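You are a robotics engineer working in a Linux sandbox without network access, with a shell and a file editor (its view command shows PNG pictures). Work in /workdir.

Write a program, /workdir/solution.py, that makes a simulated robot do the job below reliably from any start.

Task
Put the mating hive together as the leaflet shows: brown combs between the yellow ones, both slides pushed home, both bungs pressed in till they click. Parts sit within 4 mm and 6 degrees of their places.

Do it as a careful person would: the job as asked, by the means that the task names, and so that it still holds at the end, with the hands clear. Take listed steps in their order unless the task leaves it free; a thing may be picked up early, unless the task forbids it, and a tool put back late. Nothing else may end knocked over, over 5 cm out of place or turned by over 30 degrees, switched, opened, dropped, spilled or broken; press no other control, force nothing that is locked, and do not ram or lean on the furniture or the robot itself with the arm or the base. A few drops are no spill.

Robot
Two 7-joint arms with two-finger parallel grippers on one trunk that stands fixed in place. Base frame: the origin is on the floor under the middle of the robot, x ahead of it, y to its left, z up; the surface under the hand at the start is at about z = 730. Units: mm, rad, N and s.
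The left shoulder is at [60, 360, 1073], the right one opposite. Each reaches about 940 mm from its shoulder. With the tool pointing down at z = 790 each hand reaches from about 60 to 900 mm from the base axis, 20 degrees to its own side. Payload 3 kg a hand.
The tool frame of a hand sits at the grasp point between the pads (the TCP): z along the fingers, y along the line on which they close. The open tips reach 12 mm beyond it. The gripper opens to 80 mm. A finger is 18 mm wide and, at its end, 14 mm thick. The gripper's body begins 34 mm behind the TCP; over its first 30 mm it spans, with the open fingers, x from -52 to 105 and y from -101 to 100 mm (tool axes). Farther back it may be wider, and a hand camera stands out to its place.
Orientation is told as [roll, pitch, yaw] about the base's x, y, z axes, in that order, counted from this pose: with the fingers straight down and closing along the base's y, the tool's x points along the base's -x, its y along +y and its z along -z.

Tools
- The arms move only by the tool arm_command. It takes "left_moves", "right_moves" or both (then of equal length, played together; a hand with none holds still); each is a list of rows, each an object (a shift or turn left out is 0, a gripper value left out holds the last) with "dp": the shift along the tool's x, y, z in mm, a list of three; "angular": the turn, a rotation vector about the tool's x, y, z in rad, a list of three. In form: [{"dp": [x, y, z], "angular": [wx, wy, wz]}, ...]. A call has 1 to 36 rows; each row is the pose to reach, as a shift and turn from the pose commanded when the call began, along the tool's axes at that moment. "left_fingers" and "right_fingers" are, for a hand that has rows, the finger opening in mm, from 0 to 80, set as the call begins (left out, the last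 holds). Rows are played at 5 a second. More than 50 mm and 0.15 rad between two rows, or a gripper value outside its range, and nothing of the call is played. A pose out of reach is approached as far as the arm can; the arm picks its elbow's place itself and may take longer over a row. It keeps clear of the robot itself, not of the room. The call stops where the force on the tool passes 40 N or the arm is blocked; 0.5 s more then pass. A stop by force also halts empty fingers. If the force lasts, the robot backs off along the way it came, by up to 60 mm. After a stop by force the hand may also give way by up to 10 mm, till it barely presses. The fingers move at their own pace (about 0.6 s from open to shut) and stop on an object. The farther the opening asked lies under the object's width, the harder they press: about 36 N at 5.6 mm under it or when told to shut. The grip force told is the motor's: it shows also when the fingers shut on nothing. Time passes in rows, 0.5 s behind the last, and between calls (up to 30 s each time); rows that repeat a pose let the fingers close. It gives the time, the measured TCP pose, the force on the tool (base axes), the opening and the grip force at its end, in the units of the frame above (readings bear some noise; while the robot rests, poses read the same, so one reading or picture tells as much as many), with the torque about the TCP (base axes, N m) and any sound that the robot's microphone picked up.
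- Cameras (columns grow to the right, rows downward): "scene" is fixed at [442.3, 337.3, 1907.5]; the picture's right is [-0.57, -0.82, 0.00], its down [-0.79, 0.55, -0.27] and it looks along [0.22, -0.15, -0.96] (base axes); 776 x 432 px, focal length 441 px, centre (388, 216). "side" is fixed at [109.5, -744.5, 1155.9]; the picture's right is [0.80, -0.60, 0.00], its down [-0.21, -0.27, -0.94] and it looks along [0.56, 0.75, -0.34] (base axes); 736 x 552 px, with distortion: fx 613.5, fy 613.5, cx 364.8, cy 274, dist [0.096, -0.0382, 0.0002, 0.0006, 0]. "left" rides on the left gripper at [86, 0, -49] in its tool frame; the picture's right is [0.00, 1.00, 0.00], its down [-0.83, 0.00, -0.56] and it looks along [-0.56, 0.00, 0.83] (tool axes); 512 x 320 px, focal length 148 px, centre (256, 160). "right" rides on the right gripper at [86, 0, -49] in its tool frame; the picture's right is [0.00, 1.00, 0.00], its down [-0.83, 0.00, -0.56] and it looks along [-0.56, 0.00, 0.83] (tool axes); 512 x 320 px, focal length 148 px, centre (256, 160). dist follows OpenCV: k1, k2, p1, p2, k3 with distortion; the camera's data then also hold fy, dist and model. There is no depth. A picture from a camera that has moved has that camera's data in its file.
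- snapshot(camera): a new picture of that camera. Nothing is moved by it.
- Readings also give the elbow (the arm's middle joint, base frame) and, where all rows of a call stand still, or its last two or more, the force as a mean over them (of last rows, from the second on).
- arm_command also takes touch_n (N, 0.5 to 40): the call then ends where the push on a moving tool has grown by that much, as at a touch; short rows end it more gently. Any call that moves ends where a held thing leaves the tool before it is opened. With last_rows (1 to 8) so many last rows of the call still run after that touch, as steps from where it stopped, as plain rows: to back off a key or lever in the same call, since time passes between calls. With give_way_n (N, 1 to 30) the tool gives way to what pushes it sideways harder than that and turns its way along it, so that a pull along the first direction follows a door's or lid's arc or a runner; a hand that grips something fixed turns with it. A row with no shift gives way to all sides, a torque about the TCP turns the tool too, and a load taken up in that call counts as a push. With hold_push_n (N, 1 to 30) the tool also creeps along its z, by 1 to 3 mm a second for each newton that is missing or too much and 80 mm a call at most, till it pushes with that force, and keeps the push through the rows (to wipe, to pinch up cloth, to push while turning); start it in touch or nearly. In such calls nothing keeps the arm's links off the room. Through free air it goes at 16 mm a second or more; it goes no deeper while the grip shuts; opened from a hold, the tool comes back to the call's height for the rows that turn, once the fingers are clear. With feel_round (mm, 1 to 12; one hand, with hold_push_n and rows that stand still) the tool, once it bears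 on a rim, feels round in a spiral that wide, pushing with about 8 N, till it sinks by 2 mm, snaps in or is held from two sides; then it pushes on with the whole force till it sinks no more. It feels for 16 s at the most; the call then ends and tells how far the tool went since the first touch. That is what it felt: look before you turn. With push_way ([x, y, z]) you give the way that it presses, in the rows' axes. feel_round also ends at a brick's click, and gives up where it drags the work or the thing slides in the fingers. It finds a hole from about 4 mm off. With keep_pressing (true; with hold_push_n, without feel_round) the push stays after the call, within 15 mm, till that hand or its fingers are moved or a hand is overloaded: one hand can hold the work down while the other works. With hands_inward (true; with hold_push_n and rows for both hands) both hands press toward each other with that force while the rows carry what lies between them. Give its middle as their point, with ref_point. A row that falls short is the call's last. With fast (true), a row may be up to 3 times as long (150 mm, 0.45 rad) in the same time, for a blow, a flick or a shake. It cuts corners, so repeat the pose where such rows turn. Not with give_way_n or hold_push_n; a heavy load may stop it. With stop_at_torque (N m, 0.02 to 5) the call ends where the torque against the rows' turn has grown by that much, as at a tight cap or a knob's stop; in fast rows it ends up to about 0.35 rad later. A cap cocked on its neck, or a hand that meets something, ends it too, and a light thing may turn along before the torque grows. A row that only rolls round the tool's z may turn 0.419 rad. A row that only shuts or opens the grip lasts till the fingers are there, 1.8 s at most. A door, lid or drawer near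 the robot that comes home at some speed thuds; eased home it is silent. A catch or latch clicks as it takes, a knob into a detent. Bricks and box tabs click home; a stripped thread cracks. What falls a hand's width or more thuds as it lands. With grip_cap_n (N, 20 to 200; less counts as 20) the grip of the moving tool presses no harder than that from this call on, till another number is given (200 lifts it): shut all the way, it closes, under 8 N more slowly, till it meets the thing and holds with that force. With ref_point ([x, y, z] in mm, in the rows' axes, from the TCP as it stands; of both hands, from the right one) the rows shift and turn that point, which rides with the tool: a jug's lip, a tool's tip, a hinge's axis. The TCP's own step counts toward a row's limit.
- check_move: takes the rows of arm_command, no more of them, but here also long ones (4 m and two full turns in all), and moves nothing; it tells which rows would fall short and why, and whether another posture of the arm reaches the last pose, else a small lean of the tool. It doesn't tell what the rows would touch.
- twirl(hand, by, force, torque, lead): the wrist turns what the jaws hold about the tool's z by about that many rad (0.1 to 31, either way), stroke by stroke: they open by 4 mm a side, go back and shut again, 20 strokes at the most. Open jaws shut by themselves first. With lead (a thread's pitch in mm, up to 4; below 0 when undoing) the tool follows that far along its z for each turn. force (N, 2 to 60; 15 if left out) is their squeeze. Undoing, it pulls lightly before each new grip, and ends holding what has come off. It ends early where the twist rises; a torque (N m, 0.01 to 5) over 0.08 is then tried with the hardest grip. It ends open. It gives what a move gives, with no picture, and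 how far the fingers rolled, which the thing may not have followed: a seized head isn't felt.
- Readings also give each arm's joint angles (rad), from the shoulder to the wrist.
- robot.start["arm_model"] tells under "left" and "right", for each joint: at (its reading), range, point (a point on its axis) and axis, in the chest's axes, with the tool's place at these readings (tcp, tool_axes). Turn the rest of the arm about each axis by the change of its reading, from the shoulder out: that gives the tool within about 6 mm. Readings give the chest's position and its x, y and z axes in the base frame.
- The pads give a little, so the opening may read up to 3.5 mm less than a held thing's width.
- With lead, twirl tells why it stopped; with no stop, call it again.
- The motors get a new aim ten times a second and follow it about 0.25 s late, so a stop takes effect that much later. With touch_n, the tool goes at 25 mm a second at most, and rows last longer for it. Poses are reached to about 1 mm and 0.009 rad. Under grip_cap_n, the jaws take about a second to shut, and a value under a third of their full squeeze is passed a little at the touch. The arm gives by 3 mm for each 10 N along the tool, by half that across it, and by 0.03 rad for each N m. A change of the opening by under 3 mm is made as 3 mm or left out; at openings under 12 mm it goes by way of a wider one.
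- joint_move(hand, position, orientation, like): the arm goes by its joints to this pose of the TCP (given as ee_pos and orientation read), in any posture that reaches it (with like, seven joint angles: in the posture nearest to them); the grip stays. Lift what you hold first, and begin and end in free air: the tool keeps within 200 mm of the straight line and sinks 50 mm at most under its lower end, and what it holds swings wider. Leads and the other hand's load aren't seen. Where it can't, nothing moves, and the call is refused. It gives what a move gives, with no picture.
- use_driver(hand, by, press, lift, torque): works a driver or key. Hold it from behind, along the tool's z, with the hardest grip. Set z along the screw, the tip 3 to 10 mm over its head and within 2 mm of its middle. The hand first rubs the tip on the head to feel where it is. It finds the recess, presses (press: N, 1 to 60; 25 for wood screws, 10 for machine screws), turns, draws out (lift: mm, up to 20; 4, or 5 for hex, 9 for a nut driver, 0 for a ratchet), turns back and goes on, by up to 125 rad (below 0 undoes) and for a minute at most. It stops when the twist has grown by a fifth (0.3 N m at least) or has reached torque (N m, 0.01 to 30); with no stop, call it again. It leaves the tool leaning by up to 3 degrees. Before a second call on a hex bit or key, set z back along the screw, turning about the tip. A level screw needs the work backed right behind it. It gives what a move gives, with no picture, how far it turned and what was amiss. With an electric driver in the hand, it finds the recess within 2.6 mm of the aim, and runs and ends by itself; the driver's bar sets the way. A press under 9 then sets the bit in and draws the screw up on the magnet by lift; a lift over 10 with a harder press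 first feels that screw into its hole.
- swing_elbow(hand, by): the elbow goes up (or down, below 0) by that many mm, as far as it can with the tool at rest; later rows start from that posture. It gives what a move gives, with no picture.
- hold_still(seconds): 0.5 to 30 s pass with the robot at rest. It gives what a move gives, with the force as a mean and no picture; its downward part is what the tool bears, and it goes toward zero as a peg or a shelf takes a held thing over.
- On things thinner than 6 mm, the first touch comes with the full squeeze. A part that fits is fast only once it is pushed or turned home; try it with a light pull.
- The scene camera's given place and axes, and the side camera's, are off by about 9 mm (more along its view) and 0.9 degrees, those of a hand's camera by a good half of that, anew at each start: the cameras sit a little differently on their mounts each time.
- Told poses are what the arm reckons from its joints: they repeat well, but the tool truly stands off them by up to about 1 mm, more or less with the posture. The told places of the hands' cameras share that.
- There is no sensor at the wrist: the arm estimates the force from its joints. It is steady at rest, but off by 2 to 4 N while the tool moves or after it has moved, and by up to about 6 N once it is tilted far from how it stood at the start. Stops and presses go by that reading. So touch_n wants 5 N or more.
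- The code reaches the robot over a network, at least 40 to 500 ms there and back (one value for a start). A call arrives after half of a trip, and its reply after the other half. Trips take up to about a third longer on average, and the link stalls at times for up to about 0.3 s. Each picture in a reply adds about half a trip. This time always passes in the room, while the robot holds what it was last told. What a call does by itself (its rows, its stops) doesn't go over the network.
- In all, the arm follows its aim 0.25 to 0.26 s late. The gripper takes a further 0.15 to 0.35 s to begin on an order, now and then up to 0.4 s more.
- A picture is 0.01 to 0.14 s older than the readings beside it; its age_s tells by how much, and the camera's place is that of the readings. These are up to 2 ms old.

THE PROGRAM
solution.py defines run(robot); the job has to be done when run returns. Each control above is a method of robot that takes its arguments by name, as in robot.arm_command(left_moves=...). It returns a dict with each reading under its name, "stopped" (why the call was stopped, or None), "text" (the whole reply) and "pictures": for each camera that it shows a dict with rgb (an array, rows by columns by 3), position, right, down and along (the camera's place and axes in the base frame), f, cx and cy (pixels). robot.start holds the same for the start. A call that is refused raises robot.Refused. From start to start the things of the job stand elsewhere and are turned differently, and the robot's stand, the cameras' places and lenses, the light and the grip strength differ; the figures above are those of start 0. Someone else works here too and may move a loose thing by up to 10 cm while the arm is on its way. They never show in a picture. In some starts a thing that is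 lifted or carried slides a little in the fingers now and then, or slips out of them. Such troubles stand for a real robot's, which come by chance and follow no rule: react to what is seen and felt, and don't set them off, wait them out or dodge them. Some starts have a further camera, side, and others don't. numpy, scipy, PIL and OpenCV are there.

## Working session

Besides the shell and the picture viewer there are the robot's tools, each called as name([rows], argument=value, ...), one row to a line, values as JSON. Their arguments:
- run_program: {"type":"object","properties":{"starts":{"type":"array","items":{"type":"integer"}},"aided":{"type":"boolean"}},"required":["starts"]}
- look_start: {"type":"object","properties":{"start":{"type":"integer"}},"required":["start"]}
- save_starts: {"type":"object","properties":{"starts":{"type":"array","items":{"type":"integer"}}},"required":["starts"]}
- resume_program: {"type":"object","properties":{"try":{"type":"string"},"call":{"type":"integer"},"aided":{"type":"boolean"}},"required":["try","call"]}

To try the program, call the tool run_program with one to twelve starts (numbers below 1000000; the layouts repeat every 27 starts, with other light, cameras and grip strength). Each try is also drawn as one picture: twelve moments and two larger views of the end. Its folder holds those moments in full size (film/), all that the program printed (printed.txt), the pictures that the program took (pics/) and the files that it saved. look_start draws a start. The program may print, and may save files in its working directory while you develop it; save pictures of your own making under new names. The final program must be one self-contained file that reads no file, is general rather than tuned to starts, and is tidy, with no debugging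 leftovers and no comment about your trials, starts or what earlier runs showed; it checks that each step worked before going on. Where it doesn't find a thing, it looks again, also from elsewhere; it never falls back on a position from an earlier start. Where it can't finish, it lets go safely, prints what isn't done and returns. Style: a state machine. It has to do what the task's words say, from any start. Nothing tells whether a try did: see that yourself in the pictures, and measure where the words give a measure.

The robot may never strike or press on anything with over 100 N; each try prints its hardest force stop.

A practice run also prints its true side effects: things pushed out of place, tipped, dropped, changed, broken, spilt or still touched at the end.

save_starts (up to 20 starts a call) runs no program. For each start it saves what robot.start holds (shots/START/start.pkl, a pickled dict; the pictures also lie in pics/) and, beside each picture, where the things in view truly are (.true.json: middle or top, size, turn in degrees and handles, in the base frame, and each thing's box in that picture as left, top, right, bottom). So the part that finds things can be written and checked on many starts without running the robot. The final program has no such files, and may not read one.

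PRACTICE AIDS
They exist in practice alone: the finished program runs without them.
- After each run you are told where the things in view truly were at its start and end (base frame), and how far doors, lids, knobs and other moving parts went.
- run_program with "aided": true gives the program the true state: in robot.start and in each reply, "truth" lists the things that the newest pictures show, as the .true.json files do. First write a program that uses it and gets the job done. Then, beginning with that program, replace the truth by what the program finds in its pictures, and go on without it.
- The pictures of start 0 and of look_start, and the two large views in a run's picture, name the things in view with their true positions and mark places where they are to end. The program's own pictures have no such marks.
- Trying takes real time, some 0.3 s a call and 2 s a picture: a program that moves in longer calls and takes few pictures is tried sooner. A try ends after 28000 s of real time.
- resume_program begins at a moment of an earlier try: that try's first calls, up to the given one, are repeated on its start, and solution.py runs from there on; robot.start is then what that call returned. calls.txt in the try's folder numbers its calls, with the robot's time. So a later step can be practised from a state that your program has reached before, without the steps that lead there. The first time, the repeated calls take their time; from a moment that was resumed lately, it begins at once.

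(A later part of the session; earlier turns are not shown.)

```bash
cd /workdir && wc -l src/*.py && ls dev runs | head -100 && cat src/a_geom.py src/b_model.py
```

```text
   203 src/a_geom.py
    95 src/b_model.py
   203 src/c_fit.py
   233 src/d_find.py
   121 src/d_hunt.py
   174 src/e_arm.py
   532 src/f_plan.py
   150 src/g_bench.py
   429 src/h_job.py
     4 src/z_run.py
  2144 total
dev:
base0.py
cases.py
col.py
col2.py
dbg.py
dbg2.py
dims.py
drops.py
e1.py
e2.py
e3.py
e4.py
ed.py
env.py
episodes.pkl
episodes.py
fitdims.py
good.pkl
leaf.pkl
leaf.py
lg
lib.py
m1.py
p1.py
p2.py
p3.py
p4.py
refine.py
rel.py
show.py
sm
sv.py
t_find.py
t_fr.py
t_held.py
t_held2.py
t_hunt.py
t_plan.py
t_pres.py
t_resc.py
t_watch.py
t_watch2.py
t_why.py
th
tp
tr
x1.py
x2.py
x3.py
x4.py
x5.py
x6.py
x7.py
xb.py

runs:
003_start0
004_start0
005_start0
006_start17
006_start3
006_start5
007_start0
008_start0
009_start0
010_start0
011_start0
012_start9
013_start18
014_start28
014_start29
014_start34
014_start36
014_start37
014_start38
014_start41
014_start47
014_start50
014_start53
015_start10
016_start0
017_start0
018_start0
019_start0
019_start13
019_start16
019_start25
019_start4
019_start6
019_start8
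019_start9
020_start16
021_start0
022_start0
023_start0
024_start0
024_start13
024_start6
024_start9
"""Assembles the mating hive in the order of its leaflet.

Every part has a small polyhedral model.  The parts are found by colour in the
cameras' pictures, measured by fitting the models' edges, gripped in a way that
is both within reach and clear of the neighbours, guided in under the eyes of
both hand cameras, and measured again where they sit.  Units: mm, N, degrees.
"""
import itertools
from collections import Counter, namedtuple
from dataclasses import dataclass, replace
from enum import Enum, auto
from functools import cached_property, lru_cache, partial

import cv2
import numpy as np
from scipy.ndimage import gaussian_filter
from scipy.sparse import csr_matrix
from scipy.sparse.csgraph import dijkstra
from scipy.spatial import ConvexHull
from scipy.spatial.transform import Rotation

HANDS = ("left", "right")
TABLE = 730.0
UP = np.array([0.0, 0.0, 1.0])


# ------------------------------------------------------------------ geometry

def shift(x=0.0, y=0.0, z=0.0):
    T = np.eye(4)
    T[:3, 3] = x, y, z
    return T


def turn(axis, degrees):
    T = np.eye(4)
    i, j = {"x": (1, 2), "y": (2, 0), "z": (0, 1)}[axis]
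    T[i, i] = T[j, j] = np.cos(np.radians(degrees))
    T[j, i] = np.sin(np.radians(degrees))
    T[i, j] = -T[j, i]
    return T


def frame(position, axes):
    T = shift(*position)
    T[:3, :3] = Rotation.from_matrix(axes).as_matrix()
    return T


def twist(step):
    """The pose for a shift step[:3] and a rotation vector step[3:] (rad)."""
    T = shift(*step[:3])
    T[:3, :3] = Rotation.from_rotvec(step[3:]).as_matrix()
    return T


def untwist(T):
    return np.r_[T[:3, 3], Rotation.from_matrix(T[:3, :3]).as_rotvec()]


def inverse(T):
    return np.linalg.inv(T)


def apply(T, points):
    return np.asarray(points, float) @ T[:3, :3].T + T[:3, 3]


def unit(v):
    v = np.asarray(v, float)
    return v / np.maximum(np.linalg.norm(v, axis=-1, keepdims=True), 1e-9)


def on_table(x, y, yaw):
    return shift(x, y, TABLE) @ turn("z", yaw)


def yaw_of(T):
    return np.degrees(np.arctan2(T[1, 0], T[0, 0]))


def lean_of(T):
    return np.degrees(np.arccos(np.clip(T[2, 2], -1, 1)))


def wrap(degrees):
    return (degrees + 180) % 360 - 180


def apart(A, B):
    """Distance and angle between two poses."""
    cosine = (np.trace(A[:3, :3].T @ B[:3, :3]) - 1) / 2
    return np.linalg.norm(A[:3, 3] - B[:3, 3]), np.degrees(np.arccos(np.clip(cosine, -1, 1)))


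def between(A, B, share):
    """The pose that share of the way from A to B."""
    turned = A @ twist(np.r_[0, 0, 0, untwist(inverse(A) @ B)[3:] * share])
    return frame(A[:3, 3] + (B[:3, 3] - A[:3, 3]) * share, turned[:3, :3])


def box(colour, x, y, z):
    return colour, np.array(list(itertools.product(x, y, z)), float)


def prism(colour, axis, span, outline):
    """A convex outline drawn out along one axis."""
    return colour, np.array([np.insert(np.array(p, float), axis, s) for s in span for p in outline])


def disc(colour, x, y, radius, z, sides=20):
    a = np.arange(sides) * 2 * np.pi / sides
    return prism(colour, 2, z, np.c_[x + radius * np.cos(a), y + radius * np.sin(a)])


def mirrored(axis, *solids):
    flip = np.where(np.arange(3) == axis, -1, 1)
    return list(solids) + [(colour, corners * flip) for colour, corners in solids]


class Shape:
    """A union of convex solids, each of one colour, with points along its edges and on its faces."""

    def __init__(self, solids, spacing=3.0):
        self.solids = [corners for _, corners in solids]
        self.corners = np.vstack(self.solids)
        self.low, self.high = self.corners.min(0), self.corners.max(0)
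        self.middle, self.radius = (self.low + self.high) / 2, np.linalg.norm(self.high - self.low) / 2
        self.colours = np.array([COLOURS.index(colour) for colour, _ in solids])
        faces, edges, skin, first = [], [], [], 0
        for _, corners in solids:
            planes = []
            for plane in ConvexHull(corners).equations:
                if all(plane[:3] @ known[:3] < 0.99999 for known in planes):
                    planes.append(plane)
            planes = np.array(planes)
            touch = abs(corners @ planes[:, :3].T + planes[:, 3]) < 0.02
            for i, j in itertools.combinations(range(len(corners)), 2):
                shared = np.flatnonzero(touch[i] & touch[j])
                if len(shared) >= 2:
                    count = max(1, int(np.linalg.norm(corners[i] - corners[j]) / spacing))
                    edges += [(first + i, first + j, (k + 0.5) / count, *planes[shared[:2], :3].ravel())
                              for k in range(count)]
            skin += [self._face_points(corners[touch[:, k]], planes, k, len(faces)) for k in range(len(planes))]
            faces.append(planes)
            first += len(corners)
        self.planes = np.vstack(faces)
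        self.starts = np.cumsum([0] + [len(planes) for planes in faces[:-1]])
        self.owner = np.repeat(np.arange(len(faces)), [len(planes) for planes in faces])
        edges = np.array(edges)
        a, b = self.corners[edges[:, 0].astype(int)], self.corners[edges[:, 1].astype(int)]
        points = a + (b - a) * edges[:, 2:3]
        sides = edges[:, 3:].reshape(-1, 2, 3)
        bare = (self.distance(points + 0.3 * unit(sides.sum(1))) > 0.02)
        self.edge_source = edges[bare, :3]
        self.edge_points, self.edge_ways, self.edge_sides = points[bare], unit(b - a)[bare], sides[bare]
        self.edge_lots = (np.arange(bare.sum()) * 0.618034) % 1
        self.spacing = spacing
        skin = np.vstack(skin)
        skin = skin[self.distance(skin[:, :3] + 0.5 * skin[:, 3:6]) > 0.1]
        self.skin, self.skin_normals = skin[:, :3], skin[:, 3:6]
        self.skin_colours = self.colours[skin[:, 6].astype(int)]
        self.shell = np.vstack([self.corners, self.edge_points[self.edge_lots < 0.4], self.skin[::3]])

    @staticmethod
    def _face_points(corners, planes, k, solid, pitch=7.0):
        normal, middle = planes[k, :3], corners.mean(0)
        u = unit(np.cross(normal, np.eye(3)[np.argmin(abs(normal))]))
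        v = np.cross(normal, u)
        grid = []
        for way in (u, v):
            reach = (corners - middle) @ way
            count = max(1, round(np.ptp(reach) / pitch))
            grid.append(reach.min() + (np.arange(count) + 0.5) / count * np.ptp(reach))
        points = np.array([middle + a * u + b * v for a in grid[0] for b in grid[1]])
        points = points[(points @ planes[:, :3].T + planes[:, 3]).max(1) < 0.05]
        return np.c_[points, np.tile(np.r_[normal, solid], (len(points), 1))]

    def distance(self, points):
        """Signed distance of points from the shape; never more than the true one."""
        heights = points @ self.planes[:, :3].T + self.planes[:, 3]
        return np.maximum.reduceat(heights, self.starts, axis=1).min(1)

    def cast(self, origin, ways):
        """For rays from one origin: the range to the first hit (inf for none) and the face hit."""
        ways = np.where(abs(ways) < 1e-9, 1e-9, ways)
        near, far = (self.low - origin) / ways, (self.high - origin) / ways
        leave = np.maximum(near, far).min(1)
        rays = np.flatnonzero((np.minimum(near, far).max(1) <= leave) & (leave > 0))
        reach, face = np.full(len(ways), np.inf), np.zeros(len(ways), int)
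        if len(rays):
            slope = (ways[rays] @ self.planes[:, :3].T).astype(np.float32)
            slope[slope == 0] = 1e-9
            t = -(self.planes[:, :3] @ origin + self.planes[:, 3]).astype(np.float32) / slope
            entries = np.where(slope < 0, t, -np.inf)
            enter = np.maximum.reduceat(entries, self.starts, axis=1)
            leave = np.minimum.reduceat(np.where(slope > 0, t, np.inf), self.starts, axis=1)
            enter[(enter > leave) | (enter <= 0)] = np.inf
            solid = enter.argmin(1)
            reach[rays] = enter[np.arange(len(rays)), solid]
            face[rays] = np.where(self.owner == solid[:, None], entries, -np.inf).argmax(1)
        return reach, face


# -------------------------------------------------------------------- models

# Each paint against the bench, in logarithms: brightness, red less green, blue less green; then their spreads.
PAINTS = {"table": ((-0.03, -0.02, -0.03), (0.32, 0.07, 0.10)), "blue": ((0.30, -0.59, 0.50), (0.50, 0.10, 0.10)),
          "red": ((-0.05, 0.42, 0.14), (0.40, 0.16, 0.12)), "green": ((-0.15, -0.62, 0.00), (0.40, 0.20, 0.13)),
          "white": ((0.70, -0.34, 0.31), (0.35, 0.07, 0.08)), "wood": ((0.60, -0.16, -0.02), (0.22, 0.07, 0.09)),
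          "brown": ((-0.20, 0.02, 0.03), (0.50, 0.08, 0.14)), "cork": ((0.15, -0.04, -0.03), (0.20, 0.06, 0.08)),
          "pine": ((0.40, -0.07, 0.00), (0.25, 0.04, 0.07)), "dark": ((-1.00, 0.00, -0.15), (0.50, 0.20, 0.25)),
          "wax": ((-0.45, 0.11, -0.08), (0.45, 0.055, 0.22)), "yellow": ((0.00, -0.14, -0.62), (0.60, 0.08, 0.25))}
COLOURS = list(PAINTS) + ["metal", "any", "robot"]
ROBOT = COLOURS.index("robot")
TO_PAINT = np.array([[1 / 3, 1, 0], [1 / 3, -1, -1], [1 / 3, 0, 1]])
TINTS = np.array([mean for mean, _ in PAINTS.values()] + [[np.nan] * 3] * 3) @ np.linalg.inv(TO_PAINT)
TINTS[[COLOURS.index("brown"), COLOURS.index("cork")]] = np.nan  # Brighter or darker than what is round them, by the light.

# The body's x runs from the entrance to the feeder; the floor slide goes in from its -y side.
NOTCHES = [-103.5 + 35 * k for k in range(5)]
FRAMES = ("comb", "foundation")
GROOVE = 61.5
HOLES = (-80.0, 80.0)
RACK_SLOTS = [shift(x, 0, 18) for x in (-80, -40, 0, 40, 80)]
BLOCK_SLOTS = [shift(x, 0, 6) for x in (-25, 25)]


def make_shapes():
    teeth = [(-122, NOTCHES[0] - 9.2)] + [(x + 9.2, x + 25.8) for x in NOTCHES[:-1]] + [(NOTCHES[-1] + 9.2, 54)]
    pegs = [(-97.5, -89.3), (89.3, 97.5)] + [(x + 9.3, x + 30.7) for x in (-80, -40, 0, 40)]
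    solids = {
        "body": [box("wood", (-136, 136), (-69, 69), (0, 8)), box("wood", (-171.5, -136), (-49.7, 49.7), (0, 16.5)),
                 box("any", (-122, 122), (-55, 55), (13, 17)), box("dark", (-100, 100), (-69.03, -68), (8, 12.8)),
                 box("dark", (-136.03, -135), (-23, 23), (16.5, 30))]
        + mirrored(0, box("blue", (122, 136), (-69, 69), (8, 125)))
        + mirrored(1, box("blue", (-122, 122), (55, 69), (8, 111)), box("blue", (-122, 122), (62, 69), (111, 125)),
                   box("metal", (-145, -142), (25, 36), (16.5, 69.5)), box("metal", (-142, -136), (31, 36), (16.5, 69.5)),
                   box("wood", (GROOVE - 6, GROOVE - 3), (49, 55), (17, 110)),
                   box("wood", (GROOVE + 3, GROOVE + 6), (49, 55), (17, 110)),
                   *[box("metal", x, (55.6, 62), (111, 117)) for x in teeth]),
        "floor": [prism("white", 2, (0, 3.5), [(-98.4, 0), (98.4, 0), (98.4, 121.5), (92, 127.5), (-92, 127.5), (-98.4, 121.5)]),
                  box("wood", (-105.5, 105.5), (-7.3, 0), (0.6, 15)), box("wood", (-11.3, 11.3), (-30.7, -7.3), (0.6, 19.3))],
        "gate": [box("red", (-2, 2), (-29.8, 29.8), (0, 74)), box("red", (-23.6, -2), (-7.6, 7.6), (57, 74))],
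        "grid": [box("green", (-1.9, 1.9), (-54, 54), (0, 104))],
        "feeder": [box("white", (-21.1, 21.1), (-4, 4), (80, 98.4)), box("any", (-20, 20), (-48, 48), (0, 3))]
        + mirrored(0, box("white", (21.1, 23.1), (-49.1, 49.1), (1.5, 98.4)))
        + mirrored(1, prism("white", 2, (1.5, 98.4), [(-23.1, 49.1), (23.1, 49.1), (21.1, 51.1), (-21.1, 51.1)])),
        "comb": [box("brown", (-8, 8), (-61, 61), (82, 92)), box("brown", (-7.4, 7.4), (-50, 50), (0, 82))],
        "foundation": [box("wood", (-8, 8), (-61, 61), (82, 92)), box("wood", (-7.4, 7.4), (-50, 50), (0, 82))],
        "crown": [box("wood", (-136.3, 136.3), (-69, 69), (1, 7)), box("wood", (-27, 27), (-7.3, 7.3), (7, 26)),
                  box("any", (-110, 110), (-45, 45), (0, 1))] + [disc("dark", x, 0, 13, (2, 7.03)) for x in HOLES],
        "bung": [disc("cork", 0, 0, 16.8, (7.7, 22.4)), disc("cork", 0, 0, 11.5, (0, 7.7))],
        "roof": [box("wood", (-152, 152), (-8.8, 8.8), (66, 89.3)),
                 prism("blue", 0, (-146, 146), [(-78, 0), (78, 0), (78, 34), (0, 66.5), (-78, 34)])]
        + mirrored(1, prism("red", 0, (-153, 153), [(0, 72), (88.7, 34), (88.7, 30.4), (0, 68.4)])),
        "block": [box("pine", (-44.8, 44.8), (-64.4, 64.4), (1.2, 6)), box("pine", (-22.2, 22.2), (-64.4, 64.4), (6, 25.7)),
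                  box("any", (-35, 35), (-55, 55), (0, 1.2))] + mirrored(0, box("pine", (27.8, 44.8), (-64.4, 64.4), (6, 25.7))),
        "rack": [box("pine", (-99.6, 99.6), (-69, 69), (1.8, 6)), box("any", (-90, 90), (-60, 60), (0, 1.8))]
        + mirrored(1, box("pine", (-99.6, 99.6), (55.3, 69), (6, 100)), box("pine", (-99.6, 99.6), (63, 69), (100, 106.5)),
                   *[box("pine", x, (55.6, 62), (100, 106)) for x in pegs]),
        "leaflet": [prism("white", 0, (-210, 210), [(0, 2), (125.5, 271), (128, 270), (2.5, 1)])],
    }
    return {kind: Shape(parts) for kind, parts in solids.items()}


SHAPES = make_shapes()
FINGER = Shape([prism("robot", 0, (-9.5, 9.5), [(0, 12), (13, 12), (0, -9), (15, -9)]),
                prism("robot", 0, (-11, 11), [(3, -9), (15, -9), (12, -34), (28, -34)])], 4)
PALM = Shape([prism("robot", 1, (-102, 102), [(-20, -34), (20, -34), (31, -75), (-31, -75), (31, -100), (-31, -100)])], 6)
WRIST = Shape([disc("robot", 0, 0, 50, (-290, -95), 10), box("robot", (-52, -20), (-20, 20), (-95, -45)),
               prism("robot", 1, (-16, 16), [(97, -41), (75, -55), (108, -63), (90, -79)]),
               prism("robot", 1, (-7, 7), [(78, -60), (88, -77), (25, -92), (25, -106)])], 8)
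TOOL_DOWN = turn("y", 180)
CAMERA = frame([86, 0, -49], np.array([[0, 1, 0], [-0.828, 0, -0.561], [-0.561, 0, 0.828]]).T)


def hand_bodies(tool, opening, whole=True):
    """The shapes of a hand with their poses; its own camera has no view of the wrist."""
    fingers = [(FINGER, tool @ turn("z", side) @ shift(0, opening / 2, 0)) for side in (0, 180)]
    return fingers + [(PALM, tool)] + [(WRIST, tool)] * whole


HAND_CORNERS = np.vstack([apply(pose, shape.corners) for shape, pose in hand_bodies(np.eye(4), 0)])


class Thing:
    """A part or a fixture.  Its pose is in the base frame, or in the tool frame of the hand that holds it."""

    def __init__(self, kind, pose, rests=False, host=None):
        self.kind, self.shape, self.pose = kind, SHAPES[kind], pose
        self.rests, self.host, self.hand = rests, host, None
        self.match = self.weakest = self.seen = self.grain = self.paint = 0.0
        self.false_alarms, self.failed_grips = 0, []

    @property
    def middle(self):
        return apply(self.pose, self.shape.middle)
```

```bash
cd /workdir && cat src/c_fit.py src/d_hunt.py
```

```text
# -------------------------------------------------------------------- seeing

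class View:
    """One picture, its camera, and where the hands were when it was taken."""

    def __init__(self, camera, picture, mounts, tools, openings):
        self.camera, self.mounts, self.tools, self.openings = camera, mounts, tools, openings
        self.rgb = cv2.GaussianBlur(np.asarray(picture["rgb"], np.float32), (0, 0), 0.5)
        self.told = frame(picture["position"], np.array([picture[k] for k in ("right", "down", "along")]).T)
        self.f, self.centre = picture["f"], np.array([picture["cx"], picture["cy"]]) - 0.5
        self.size = np.array(self.rgb.shape[1::-1])

    @property
    def pose(self):
        return self.told @ self.mounts[self.camera]

    def project(self, points):
        """Pixels of base-frame points, and which of them lie in the picture."""
        local = apply(inverse(self.pose), points)
        pixels = local[..., :2] / np.maximum(local[..., 2:], 1) * self.f + self.centre
        return pixels, (local[..., 2] > 15) & ((pixels > 3) & (pixels < self.size - 4)).all(-1)

    def rays(self, pixels):
        return unit(np.c_[(pixels - self.centre) / self.f, np.ones(len(pixels))] @ self.pose[:3, :3].T)

    def place(self, thing):
        return self.tools[thing.hand] @ thing.pose if thing.hand else thing.pose

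    def cast(self, things, pixels):
        """Range, colour and surface normal that the models predict at these pixels."""
        origin, ways = self.pose[:3, 3], self.rays(pixels)
        reach = (TABLE - origin[2]) / np.minimum(ways[:, 2], -1e-6)
        ground = origin + ways * reach[:, None]
        bench = (abs(ground[:, 0] - 900) < 360) & (abs(ground[:, 1]) < 560)
        colour, normal = np.where(bench, COLOURS.index("table"), COLOURS.index("any")), np.tile(UP, (len(ways), 1))
        reach += 10
        bodies = [(thing.shape, self.place(thing)) for thing in things]
        for hand in HANDS:
            bodies += hand_bodies(self.tools[hand], self.openings[hand], hand != self.camera)
        for shape, pose in bodies:
            t, face = shape.cast(apply(inverse(pose), origin), ways @ pose[:3, :3])
            hit = t < reach
            reach[hit], colour[hit] = t[hit], shape.colours[shape.owner[face[hit]]]
            normal[hit] = shape.planes[face[hit], :3] @ pose[:3, :3].T
        return reach, colour, normal

    @cached_property
    def masks(self):
        """For each pixel: whether no hand hides it, and whether the bench lies behind it."""
        coarse = np.stack(np.meshgrid(*(np.arange(1.5, n, 4) for n in self.size)), -1)
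        colour = self.cast([], coarse.reshape(-1, 2))[1].reshape(coarse.shape[:2])
        free = cv2.erode((colour != ROBOT).astype(np.float32), np.ones((3, 3)))
        return [cv2.resize(mask, tuple(self.size), interpolation=cv2.INTER_NEAREST) for mask in (free, free * (colour == 0))]

    @cached_property
    def logs(self):
        """Each pixel's colour against the bench's, in the terms of the paints."""
        logs = np.log(self.rgb + 6) @ TO_PAINT.astype(np.float32)
        bench = cv2.blur(logs, (2, 2))[2::4, 2::4][self.masks[1][2::4, 2::4] > 0]
        typical = np.array([4.2, 0.46, -0.47])
        for width in (0.15, 0.08, 0.05, 0.05):
            weight = np.exp(-0.5 * (((bench - typical) / [6 * width, width, 1.5 * width]) ** 2).sum(1))
            typical = (weight @ bench + typical) / (weight.sum() + 1)
        return logs - typical.astype(np.float32)

    @cached_property
    def paints(self):
        """For each pixel: how likely each paint is, and last its brightness."""
        odds = [np.exp(-0.5 * (((self.logs - np.float32(mean)) / np.float32(spread)) ** 2).sum(2))
                for mean, spread in PAINTS.values()]
        rivals = sum(odds[:COLOURS.index("brown")]) + 0.01
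        return [np.minimum(layer / rivals, 1) for layer in odds] + [self.logs[..., 0].copy()]


def read(image, pixels):
    """Interpolated values of an image at pixels (an array of rows by columns by 2)."""
    return cv2.remap(image, pixels.astype(np.float32), None, cv2.INTER_LINEAR, borderMode=cv2.BORDER_REPLICATE)


def hue_weighted(contrast):
    """Shade changes brightness but hardly the hue, so the hue counts for more."""
    grey = contrast.mean(-1, keepdims=True)
    return grey + 2.5 * (contrast - grey)


class Edges:
    """The model edges of one thing that a view should show, and the picture's edges next to each."""

    def __init__(self, view, thing, things, span):
        self.view, self.thing = view, thing
        shape, pose, eye = thing.shape, view.place(thing), view.pose[:3, 3]
        points = apply(pose, shape.edge_points)
        pixels, inside = view.project(points)
        along = view.project(apply(pose, shape.edge_points + 0.1 * shape.edge_ways))[0] - pixels
        facing = np.einsum("nkj,nj->nk", shape.edge_sides, apply(inverse(pose), eye) - shape.edge_points) > 0
        sharp = (shape.edge_sides[:, 0] * shape.edge_sides[:, 1]).sum(1) < 0.85
        pitch = np.linalg.norm(along, axis=1) * 10 * shape.spacing
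        index = np.flatnonzero(inside & facing.any(1) & (sharp | ~facing.all(1)) & (shape.edge_lots * 3 < pitch))
        across = unit(along[index]) @ np.array([[0, 1], [-1, 0]])
        pixels = pixels[index]
        reach, colour, normal = view.cast(things, np.vstack([pixels - 0.8 * across, pixels + 0.8 * across, pixels]))
        reach, colour, normal = reach.reshape(3, -1), colour.reshape(3, -1), normal.reshape(3, -1, 3)
        depth = np.linalg.norm(points[index] - eye, axis=1)
        differ = (colour[0] != colour[1]) | ((normal[0] * normal[1]).sum(1) < 0.85)
        keep = (reach[2] > depth - 1.0) & (reach[:2].max(0) > depth - 8) & differ & (colour != ROBOT).all(0)
        self.index, self.across, self.pixels = index[keep], across[keep], pixels[keep]
        self.points, self.colours = shape.edge_points[self.index], colour[:2, keep]
        self.trust = np.where(self.colours[0] != self.colours[1], 1.0, 0.5)
        if len(self.index):
            self._search(span)

    def _search(self, span):
        steps = np.arange(-span - 1.5, span + 1.6, 0.5)
        line = self.pixels[:, None] + steps[:, None] * self.across[:, None]
        along = (self.across @ np.array([[0, -1], [1, 0]]))[:, None]
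        profile = sum(read(self.view.rgb, line + k * along) for k in (-1, 0, 1)) / 3
        rise = profile[:, 4:] + profile[:, 3:-1] - profile[:, 1:-3] - profile[:, :-4]
        contrast = hue_weighted(rise / (2 * profile.mean(1, keepdims=True) + 30))
        strength = np.linalg.norm(contrast, axis=2)
        expected = hue_weighted(TINTS[self.colours[1]] - TINTS[self.colours[0]])
        known = np.nan_to_num(np.linalg.norm(expected, axis=1)) > 0.2
        agree = np.einsum("nsc,nc->ns", unit(contrast), unit(np.nan_to_num(expected)))
        merit = strength / (strength + 0.15) * np.where(known[:, None], np.clip(0.55 + agree, 0.08, 1), 0.8)
        before, here, after = strength[:, :-2], strength[:, 1:-1], strength[:, 2:]
        merit = np.where((here > before) & (here >= after) & (here > 0.04), merit[:, 1:-1], 0)
        place = steps[3:-3] + 0.25 * np.clip((before - after) / np.minimum(before - 2 * here + after, -1e-9), -1, 1)
        best = np.argsort(-merit, axis=1)[:, :5]
        self.merits, self.offsets = np.take_along_axis(merit, best, 1), np.take_along_axis(place, best, 1)

    def pull(self, blur):
        """How far each model edge should move across itself (px), how sure that is, and its slopes."""
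        view, thing = self.view, self.thing
        to_camera = inverse(view.pose) @ view.place(thing)
        local = apply(to_camera, self.points)
        pixels = local[:, :2] / local[:, 2:] * view.f + view.centre
        misses = self.offsets - ((pixels - self.pixels) * self.across).sum(1, keepdims=True)
        odds = self.merits ** 2 * np.exp(-0.5 * (misses / blur) ** 2)
        total = odds.sum(1)
        miss = (odds * misses).sum(1) / (total + 1e-12)
        slope = np.c_[self.across, -(self.across * local[:, :2]).sum(1) / local[:, 2]] * view.f / local[:, 2:]
        own = slope @ to_camera[:3, :3]
        by_pose = np.c_[own, np.cross(self.points - thing.shape.middle, own)]
        return miss, self.trust * total / (total + 0.12), by_pose, -np.c_[slope, np.cross(local, slope)]


def stiffness(pose, shift_spread, turn_spread):
    """A prior on a pose, in its own axes, from spreads (mm, degrees) along and about the outer axes."""
    axes = np.kron(np.eye(2), pose[:3, :3])
    spread = np.r_[np.broadcast_to(shift_spread, 3), np.radians(np.broadcast_to(turn_spread, 3))]
    return axes.T @ np.diag(spread ** -2.0) @ axes


def fit(priors, views, things, spans=(6, 3, 2), cameras=()):
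    """Moves the things in priors (thing: stiffness), and the named cameras' mounts, onto the pictures' edges."""
    loose = list(priors)
    centres = [shift(*thing.shape.middle) for thing in loose]
    anchors = [inverse(thing.pose @ centre) for thing, centre in zip(loose, centres)]
    slot = {key: slice(6 * k, 6 * k + 6) for k, key in enumerate(loose + list(cameras))}
    mounts = views[0].mounts
    for span in spans:
        groups = [Edges(view, thing, things, span) for view in views for thing in loose]
        groups = [group for group in groups if len(group.index)]
        for blur in np.geomspace(span / 2, max(span / 5, 0.6), 6):
            A, b = np.zeros((6 * len(slot), 6 * len(slot))), np.zeros(6 * len(slot))
            for thing, anchor, centre in zip(loose, anchors, centres):
                A[slot[thing], slot[thing]] = priors[thing]
                b[slot[thing]] = -priors[thing] @ untwist(anchor @ thing.pose @ centre)
            for camera in cameras:
                A[slot[camera], slot[camera]] = stiffness(np.eye(4), 5, 0.6)
                b[slot[camera]] = -A[slot[camera], slot[camera]] @ untwist(mounts[camera])
            for group in groups:
                miss, weight, slopes, by_camera = group.pull(blur)
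                where = np.r_[slot[group.thing]]
                if group.view.camera in cameras:
                    slopes, where = np.c_[slopes, by_camera], np.r_[where, slot[group.view.camera]]
                weighted = slopes.T * weight / (2 * blur) ** 2
                A[np.ix_(where, where)] += weighted @ slopes
                b[where] += weighted @ miss
            step = np.linalg.solve(A, b)
            for thing, centre in zip(loose, centres):
                thing.pose = thing.pose @ centre @ twist(step[slot[thing]]) @ inverse(centre)
            for camera in cameras:
                mounts[camera] = mounts[camera] @ twist(step[slot[camera]])
    for thing in loose:
        grade(thing, [group for group in groups if group.thing is thing])


def grade(thing, groups):
    """Notes how many of a thing's edges should show, what share of them does, that share for the worst direction,
    and how many millimetres a pixel covers there."""
    expected, met = np.zeros((2, 3, 3))
    sharpness = 1e-6
    for group in groups:
        _, weight, slopes, _ = group.pull(0.8)
        ways = unit(slopes[:, :3])
        expected += ways.T * group.trust @ ways
        met += ways.T * weight @ ways
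        sharpness += weight @ (slopes[:, :3] ** 2).sum(1)
    thing.seen = np.trace(expected)
    thing.match = np.trace(met) / max(thing.seen, 8)
    thing.grain = np.sqrt(np.trace(met) / sharpness)
    thing.weakest = np.linalg.eigvals(np.linalg.solve(expected + 6 * np.eye(3), met + 3 * np.eye(3))).real.min()


class Hunt:
    """Searches for a fallen thing, however it lies, by the colours and edges that the known things don't explain."""

    def __init__(self, kind, views, known):
        self.kind, self.shape, self.views, self.known = kind, SHAPES[kind], views, known
        self.random = np.random.default_rng(0)
        self.skin = self.random.permutation(len(self.shape.skin))[:70]
        self.rims = self.random.permutation(np.flatnonzero(np.prod(self.shape.edge_sides, 1).sum(1) < 0.85))[:70]
        grids = [np.stack(np.meshgrid(*(np.arange(0, n, 2.0) for n in view.size)), -1) for view in views]
        casts = [[a.reshape(grid.shape[:2]) for a in view.cast(known, grid.reshape(-1, 2))[:2]] for view, grid in zip(views, grids)]
        self.reaches, colours = zip(*casts)
        self.stains = self._stains(colours)
        self.lines = [self._lines(view, *cast) for view, cast in zip(views, casts)]

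    def _stains(self, colours):
        """How much likelier each pixel's colour is on the fallen thing than on what should be there."""
        pitch = np.array([0.1, 0.025, 0.05]) * (2 if self.kind in ("gate", "grid", "roof") else 1)
        cells = [(colour, *np.clip(cv2.blur(view.logs, (3, 3))[::2, ::2] / pitch + 16.5, 0, 31).astype(int).transpose(2, 0, 1))
                 for view, colour in zip(self.views, colours)]
        tally = np.zeros((len(COLOURS), 32, 32, 32))
        for cell in cells:
            np.add.at(tally, cell, 1)
        usual = gaussian_filter(tally, (0, 1, 1, 1)) / (tally.sum((1, 2, 3), keepdims=True) + 1)
        grid, own = (np.moveaxis(np.indices((32, 32, 32)), 0, -1) - 16) * pitch, 0
        for k, (name, (mean, spread)) in enumerate(PAINTS.items()):
            misses = ((grid - mean) / spread) ** 2
            usual[k] *= np.exp(-misses[..., 1:].sum(-1) / 4)
            own = own + (name in LOOKS[self.kind]) * np.exp(-misses.sum(-1) / 2) * (pitch / spread).prod() / 16
        evidence = (own - usual - 1e-6) / (own + usual + 1e-5)
        evidence[ROBOT] = 0
        return [evidence[cell] for cell in cells]

    @staticmethod
    def _lines(view, reach, colour):
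        """The edges that aren't those of known things: complex numbers whose angle is twice the edge's."""
        slopes = [cv2.Sobel(view.logs * np.float32([1, 2.5, 1.5]), -1, dx, 1 - dx) / 8 for dx in (1, 0)]
        lines = -((slopes[0] + 1j * slopes[1]) ** 2).sum(2)
        lines /= abs(lines) + 0.03 ** 2
        lines = gaussian_filter(lines, 1.3)[::2, ::2]
        known = sum(cv2.morphologyEx(np.float32(layer), cv2.MORPH_GRADIENT, np.ones((3, 3))) for layer in (colour, np.log(reach) * 8))
        return lines * np.where(known > 0.9, 0.2, 1) * (colour != ROBOT)

    def _shown(self, points):
        """For each view: the points' pixels, their cells in its maps, the ways to it, and how much each counts."""
        for view, reach in zip(self.views, self.reaches):
            pixels, inside = view.project(points)
            cells = tuple(np.moveaxis((pixels[..., ::-1] * inside[..., None] / 2 + 0.5).astype(int), -1, 0))
            way = view.pose[:3, 3] - points
            distance = np.sqrt(np.einsum("...i,...i", way, way))
            yield pixels, cells, way / distance[..., None], (inside & (distance < reach[cells] + 3)) * 250 / np.maximum(distance, 250)

    def _score(self, middles, turns, edges=1.0):
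        shape, axes = self.shape, turns.as_matrix().transpose(0, 2, 1)
        skin, normals = (shape.skin[self.skin] - shape.middle) @ axes + middles[:, None], shape.skin_normals[self.skin] @ axes
        score = -np.maximum(TABLE - skin[..., 2].min(1), 0) / 40
        for stains, (_, cells, ways, weight) in zip(self.stains, self._shown(skin)):
            score += (stains[cells] * weight * np.maximum(np.einsum("...i,...i", ways, normals), 0)).mean(1) * (0.3 if self.kind == "bung" else 1)
        if edges:
            rims = (shape.edge_points[self.rims] - shape.middle) @ axes + middles[:, None]
            ahead = rims + shape.edge_ways[self.rims] @ axes
            sides = [shape.edge_sides[self.rims, k] @ axes for k in (0, 1)]
            for view, lines, (pixels, cells, ways, weight) in zip(self.views, self.lines, self._shown(rims)):
                along = (view.project(ahead)[0] - pixels) @ [1, -1j]
                facing = np.maximum(*(np.einsum("...i,...i", ways, side) for side in sides)) > 0
                score += edges * (((lines[cells] * along ** 2).real / (abs(along) ** 2 + 0.01) - 0.08) * weight * facing).mean(1)
        return score

    def poses(self, last, radius, likely, count=1600):
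        """The poses round the last known one that explain the most, by a random search that narrows down."""
        shape, random = self.shape, self.random
        points = np.r_[last[:2, 3], TABLE + 80] + random.uniform(-1, 1, (200000, 3)) * (radius, radius, 80)
        points = points[points[:, 0] > BENCH_EDGE - 30]
        maps = [gaussian_filter(abs(lines), 2) * 3 + stains * 0.3 if self.kind == "bung" else stains for lines, stains in zip(self.lines, self.stains)]
        promise = sum(layer[cells] * weight for layer, (_, cells, _, weight) in zip(maps, self._shown(points)))
        middles = random.permutation(points[np.argsort(-promise)[:int(count * shape.radius / 10)]])[:count]
        quats = Rotation.from_matrix(last[:3, :3]).as_quat() + random.normal(size=(count, 4)) * np.geomspace(0.1, 10, count)[:, None]
        for k, pose in enumerate(likely):
            middles[k::12] = apply(pose, shape.middle) + random.normal(size=middles[k::12].shape) * 12
            quats[k::12] = Rotation.from_matrix(pose[:3, :3]).as_quat() + random.normal(size=quats[k::12].shape) * 0.08
        turns = Rotation.from_quat(quats)
        for stage, spread in enumerate((1.0, 0.6, 0.35, 0.2, 0.1)):
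            edges = stage / 2 + (self.kind == "bung")
            scores = self._score(middles, turns, edges)
            for _ in range(12 + 14 * stage):
                steps = random.normal(size=(len(scores), 6)) * spread * random.random((len(scores), 1))
                trial = middles + steps[:, :3] * shape.radius / 3, Rotation.from_rotvec(steps[:, 3:] / 2) * turns
                tried = self._score(*trial, edges)
                better = (tried > scores)[:, None]
                middles, scores = np.where(better, trial[0], middles), np.maximum(scores, tried)
                turns = Rotation.from_quat(np.where(better, trial[1].as_quat(), turns.as_quat()))
            keep, quats = [], turns.as_quat()
            for k in np.argsort(-scores):  # The best ones go on, but only a few at each spot and none twice.
                near = np.linalg.norm(middles[keep] - middles[k], axis=1) < shape.radius / 2
                if near.sum() < len(scores) / 8 and not (near & (abs(quats[keep] @ quats[k]) > 0.99)).any():
                    keep.append(k)
            keep = keep[:len(scores) // 2]
            middles, turns = middles[keep], turns[keep]
        return [frame(middle, axes) @ shift(*-shape.middle) for middle, axes in zip(middles, turns.as_matrix())]

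    def _merit(self, pose):
        return self._score(apply(pose, [self.shape.middle]), Rotation.from_matrix(pose[None, :3, :3]))[0]

    def rated(self, pose):
        """A candidate that is fitted from that pose, after how well its edges and paints hold, less what it overlaps."""
        thing = Thing(self.kind, pose)
        fit({thing: stiffness(pose, 8, 10)}, nearest_views(self.views, thing, 5), self.known + [thing], (7, 4, 2))
        thing.paint = self._merit(thing.pose)
        overlap = -min(gap(self.shape, thing.pose, other.shape, other.pose, 0) for other in self.known)
        return (thing.match + thing.weakest) * max(thing.paint + 0.2, 0.01) ** 0.3 * thing.seen ** 0.15 * 0.95 ** max(overlap - 3, 0), thing

    def find(self, last, radius, likely=()):
        pool = [self.rated(pose) for pose in self.poses(last, radius, likely)[:40]]
        for count in (4, 2, 1):
            pool.sort(key=lambda entry: -entry[0])
            for _, thing in pool[:count]:
                turned = [thing.pose @ about(self.shape.middle, frame([0, 0, 0], axes)) for axes in Rotation.create_group("O").as_matrix()]
                jolted = [thing.pose @ about(self.shape.middle, twist(self.random.normal(size=6) * (4, 4, 4, 0.1, 0.1, 0.1))) for _ in range(4)]
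                pool += map(self.rated, sorted(turned, key=self._merit)[-8:] + jolted)
        return sorted(pool, key=lambda entry: -entry[0])
```

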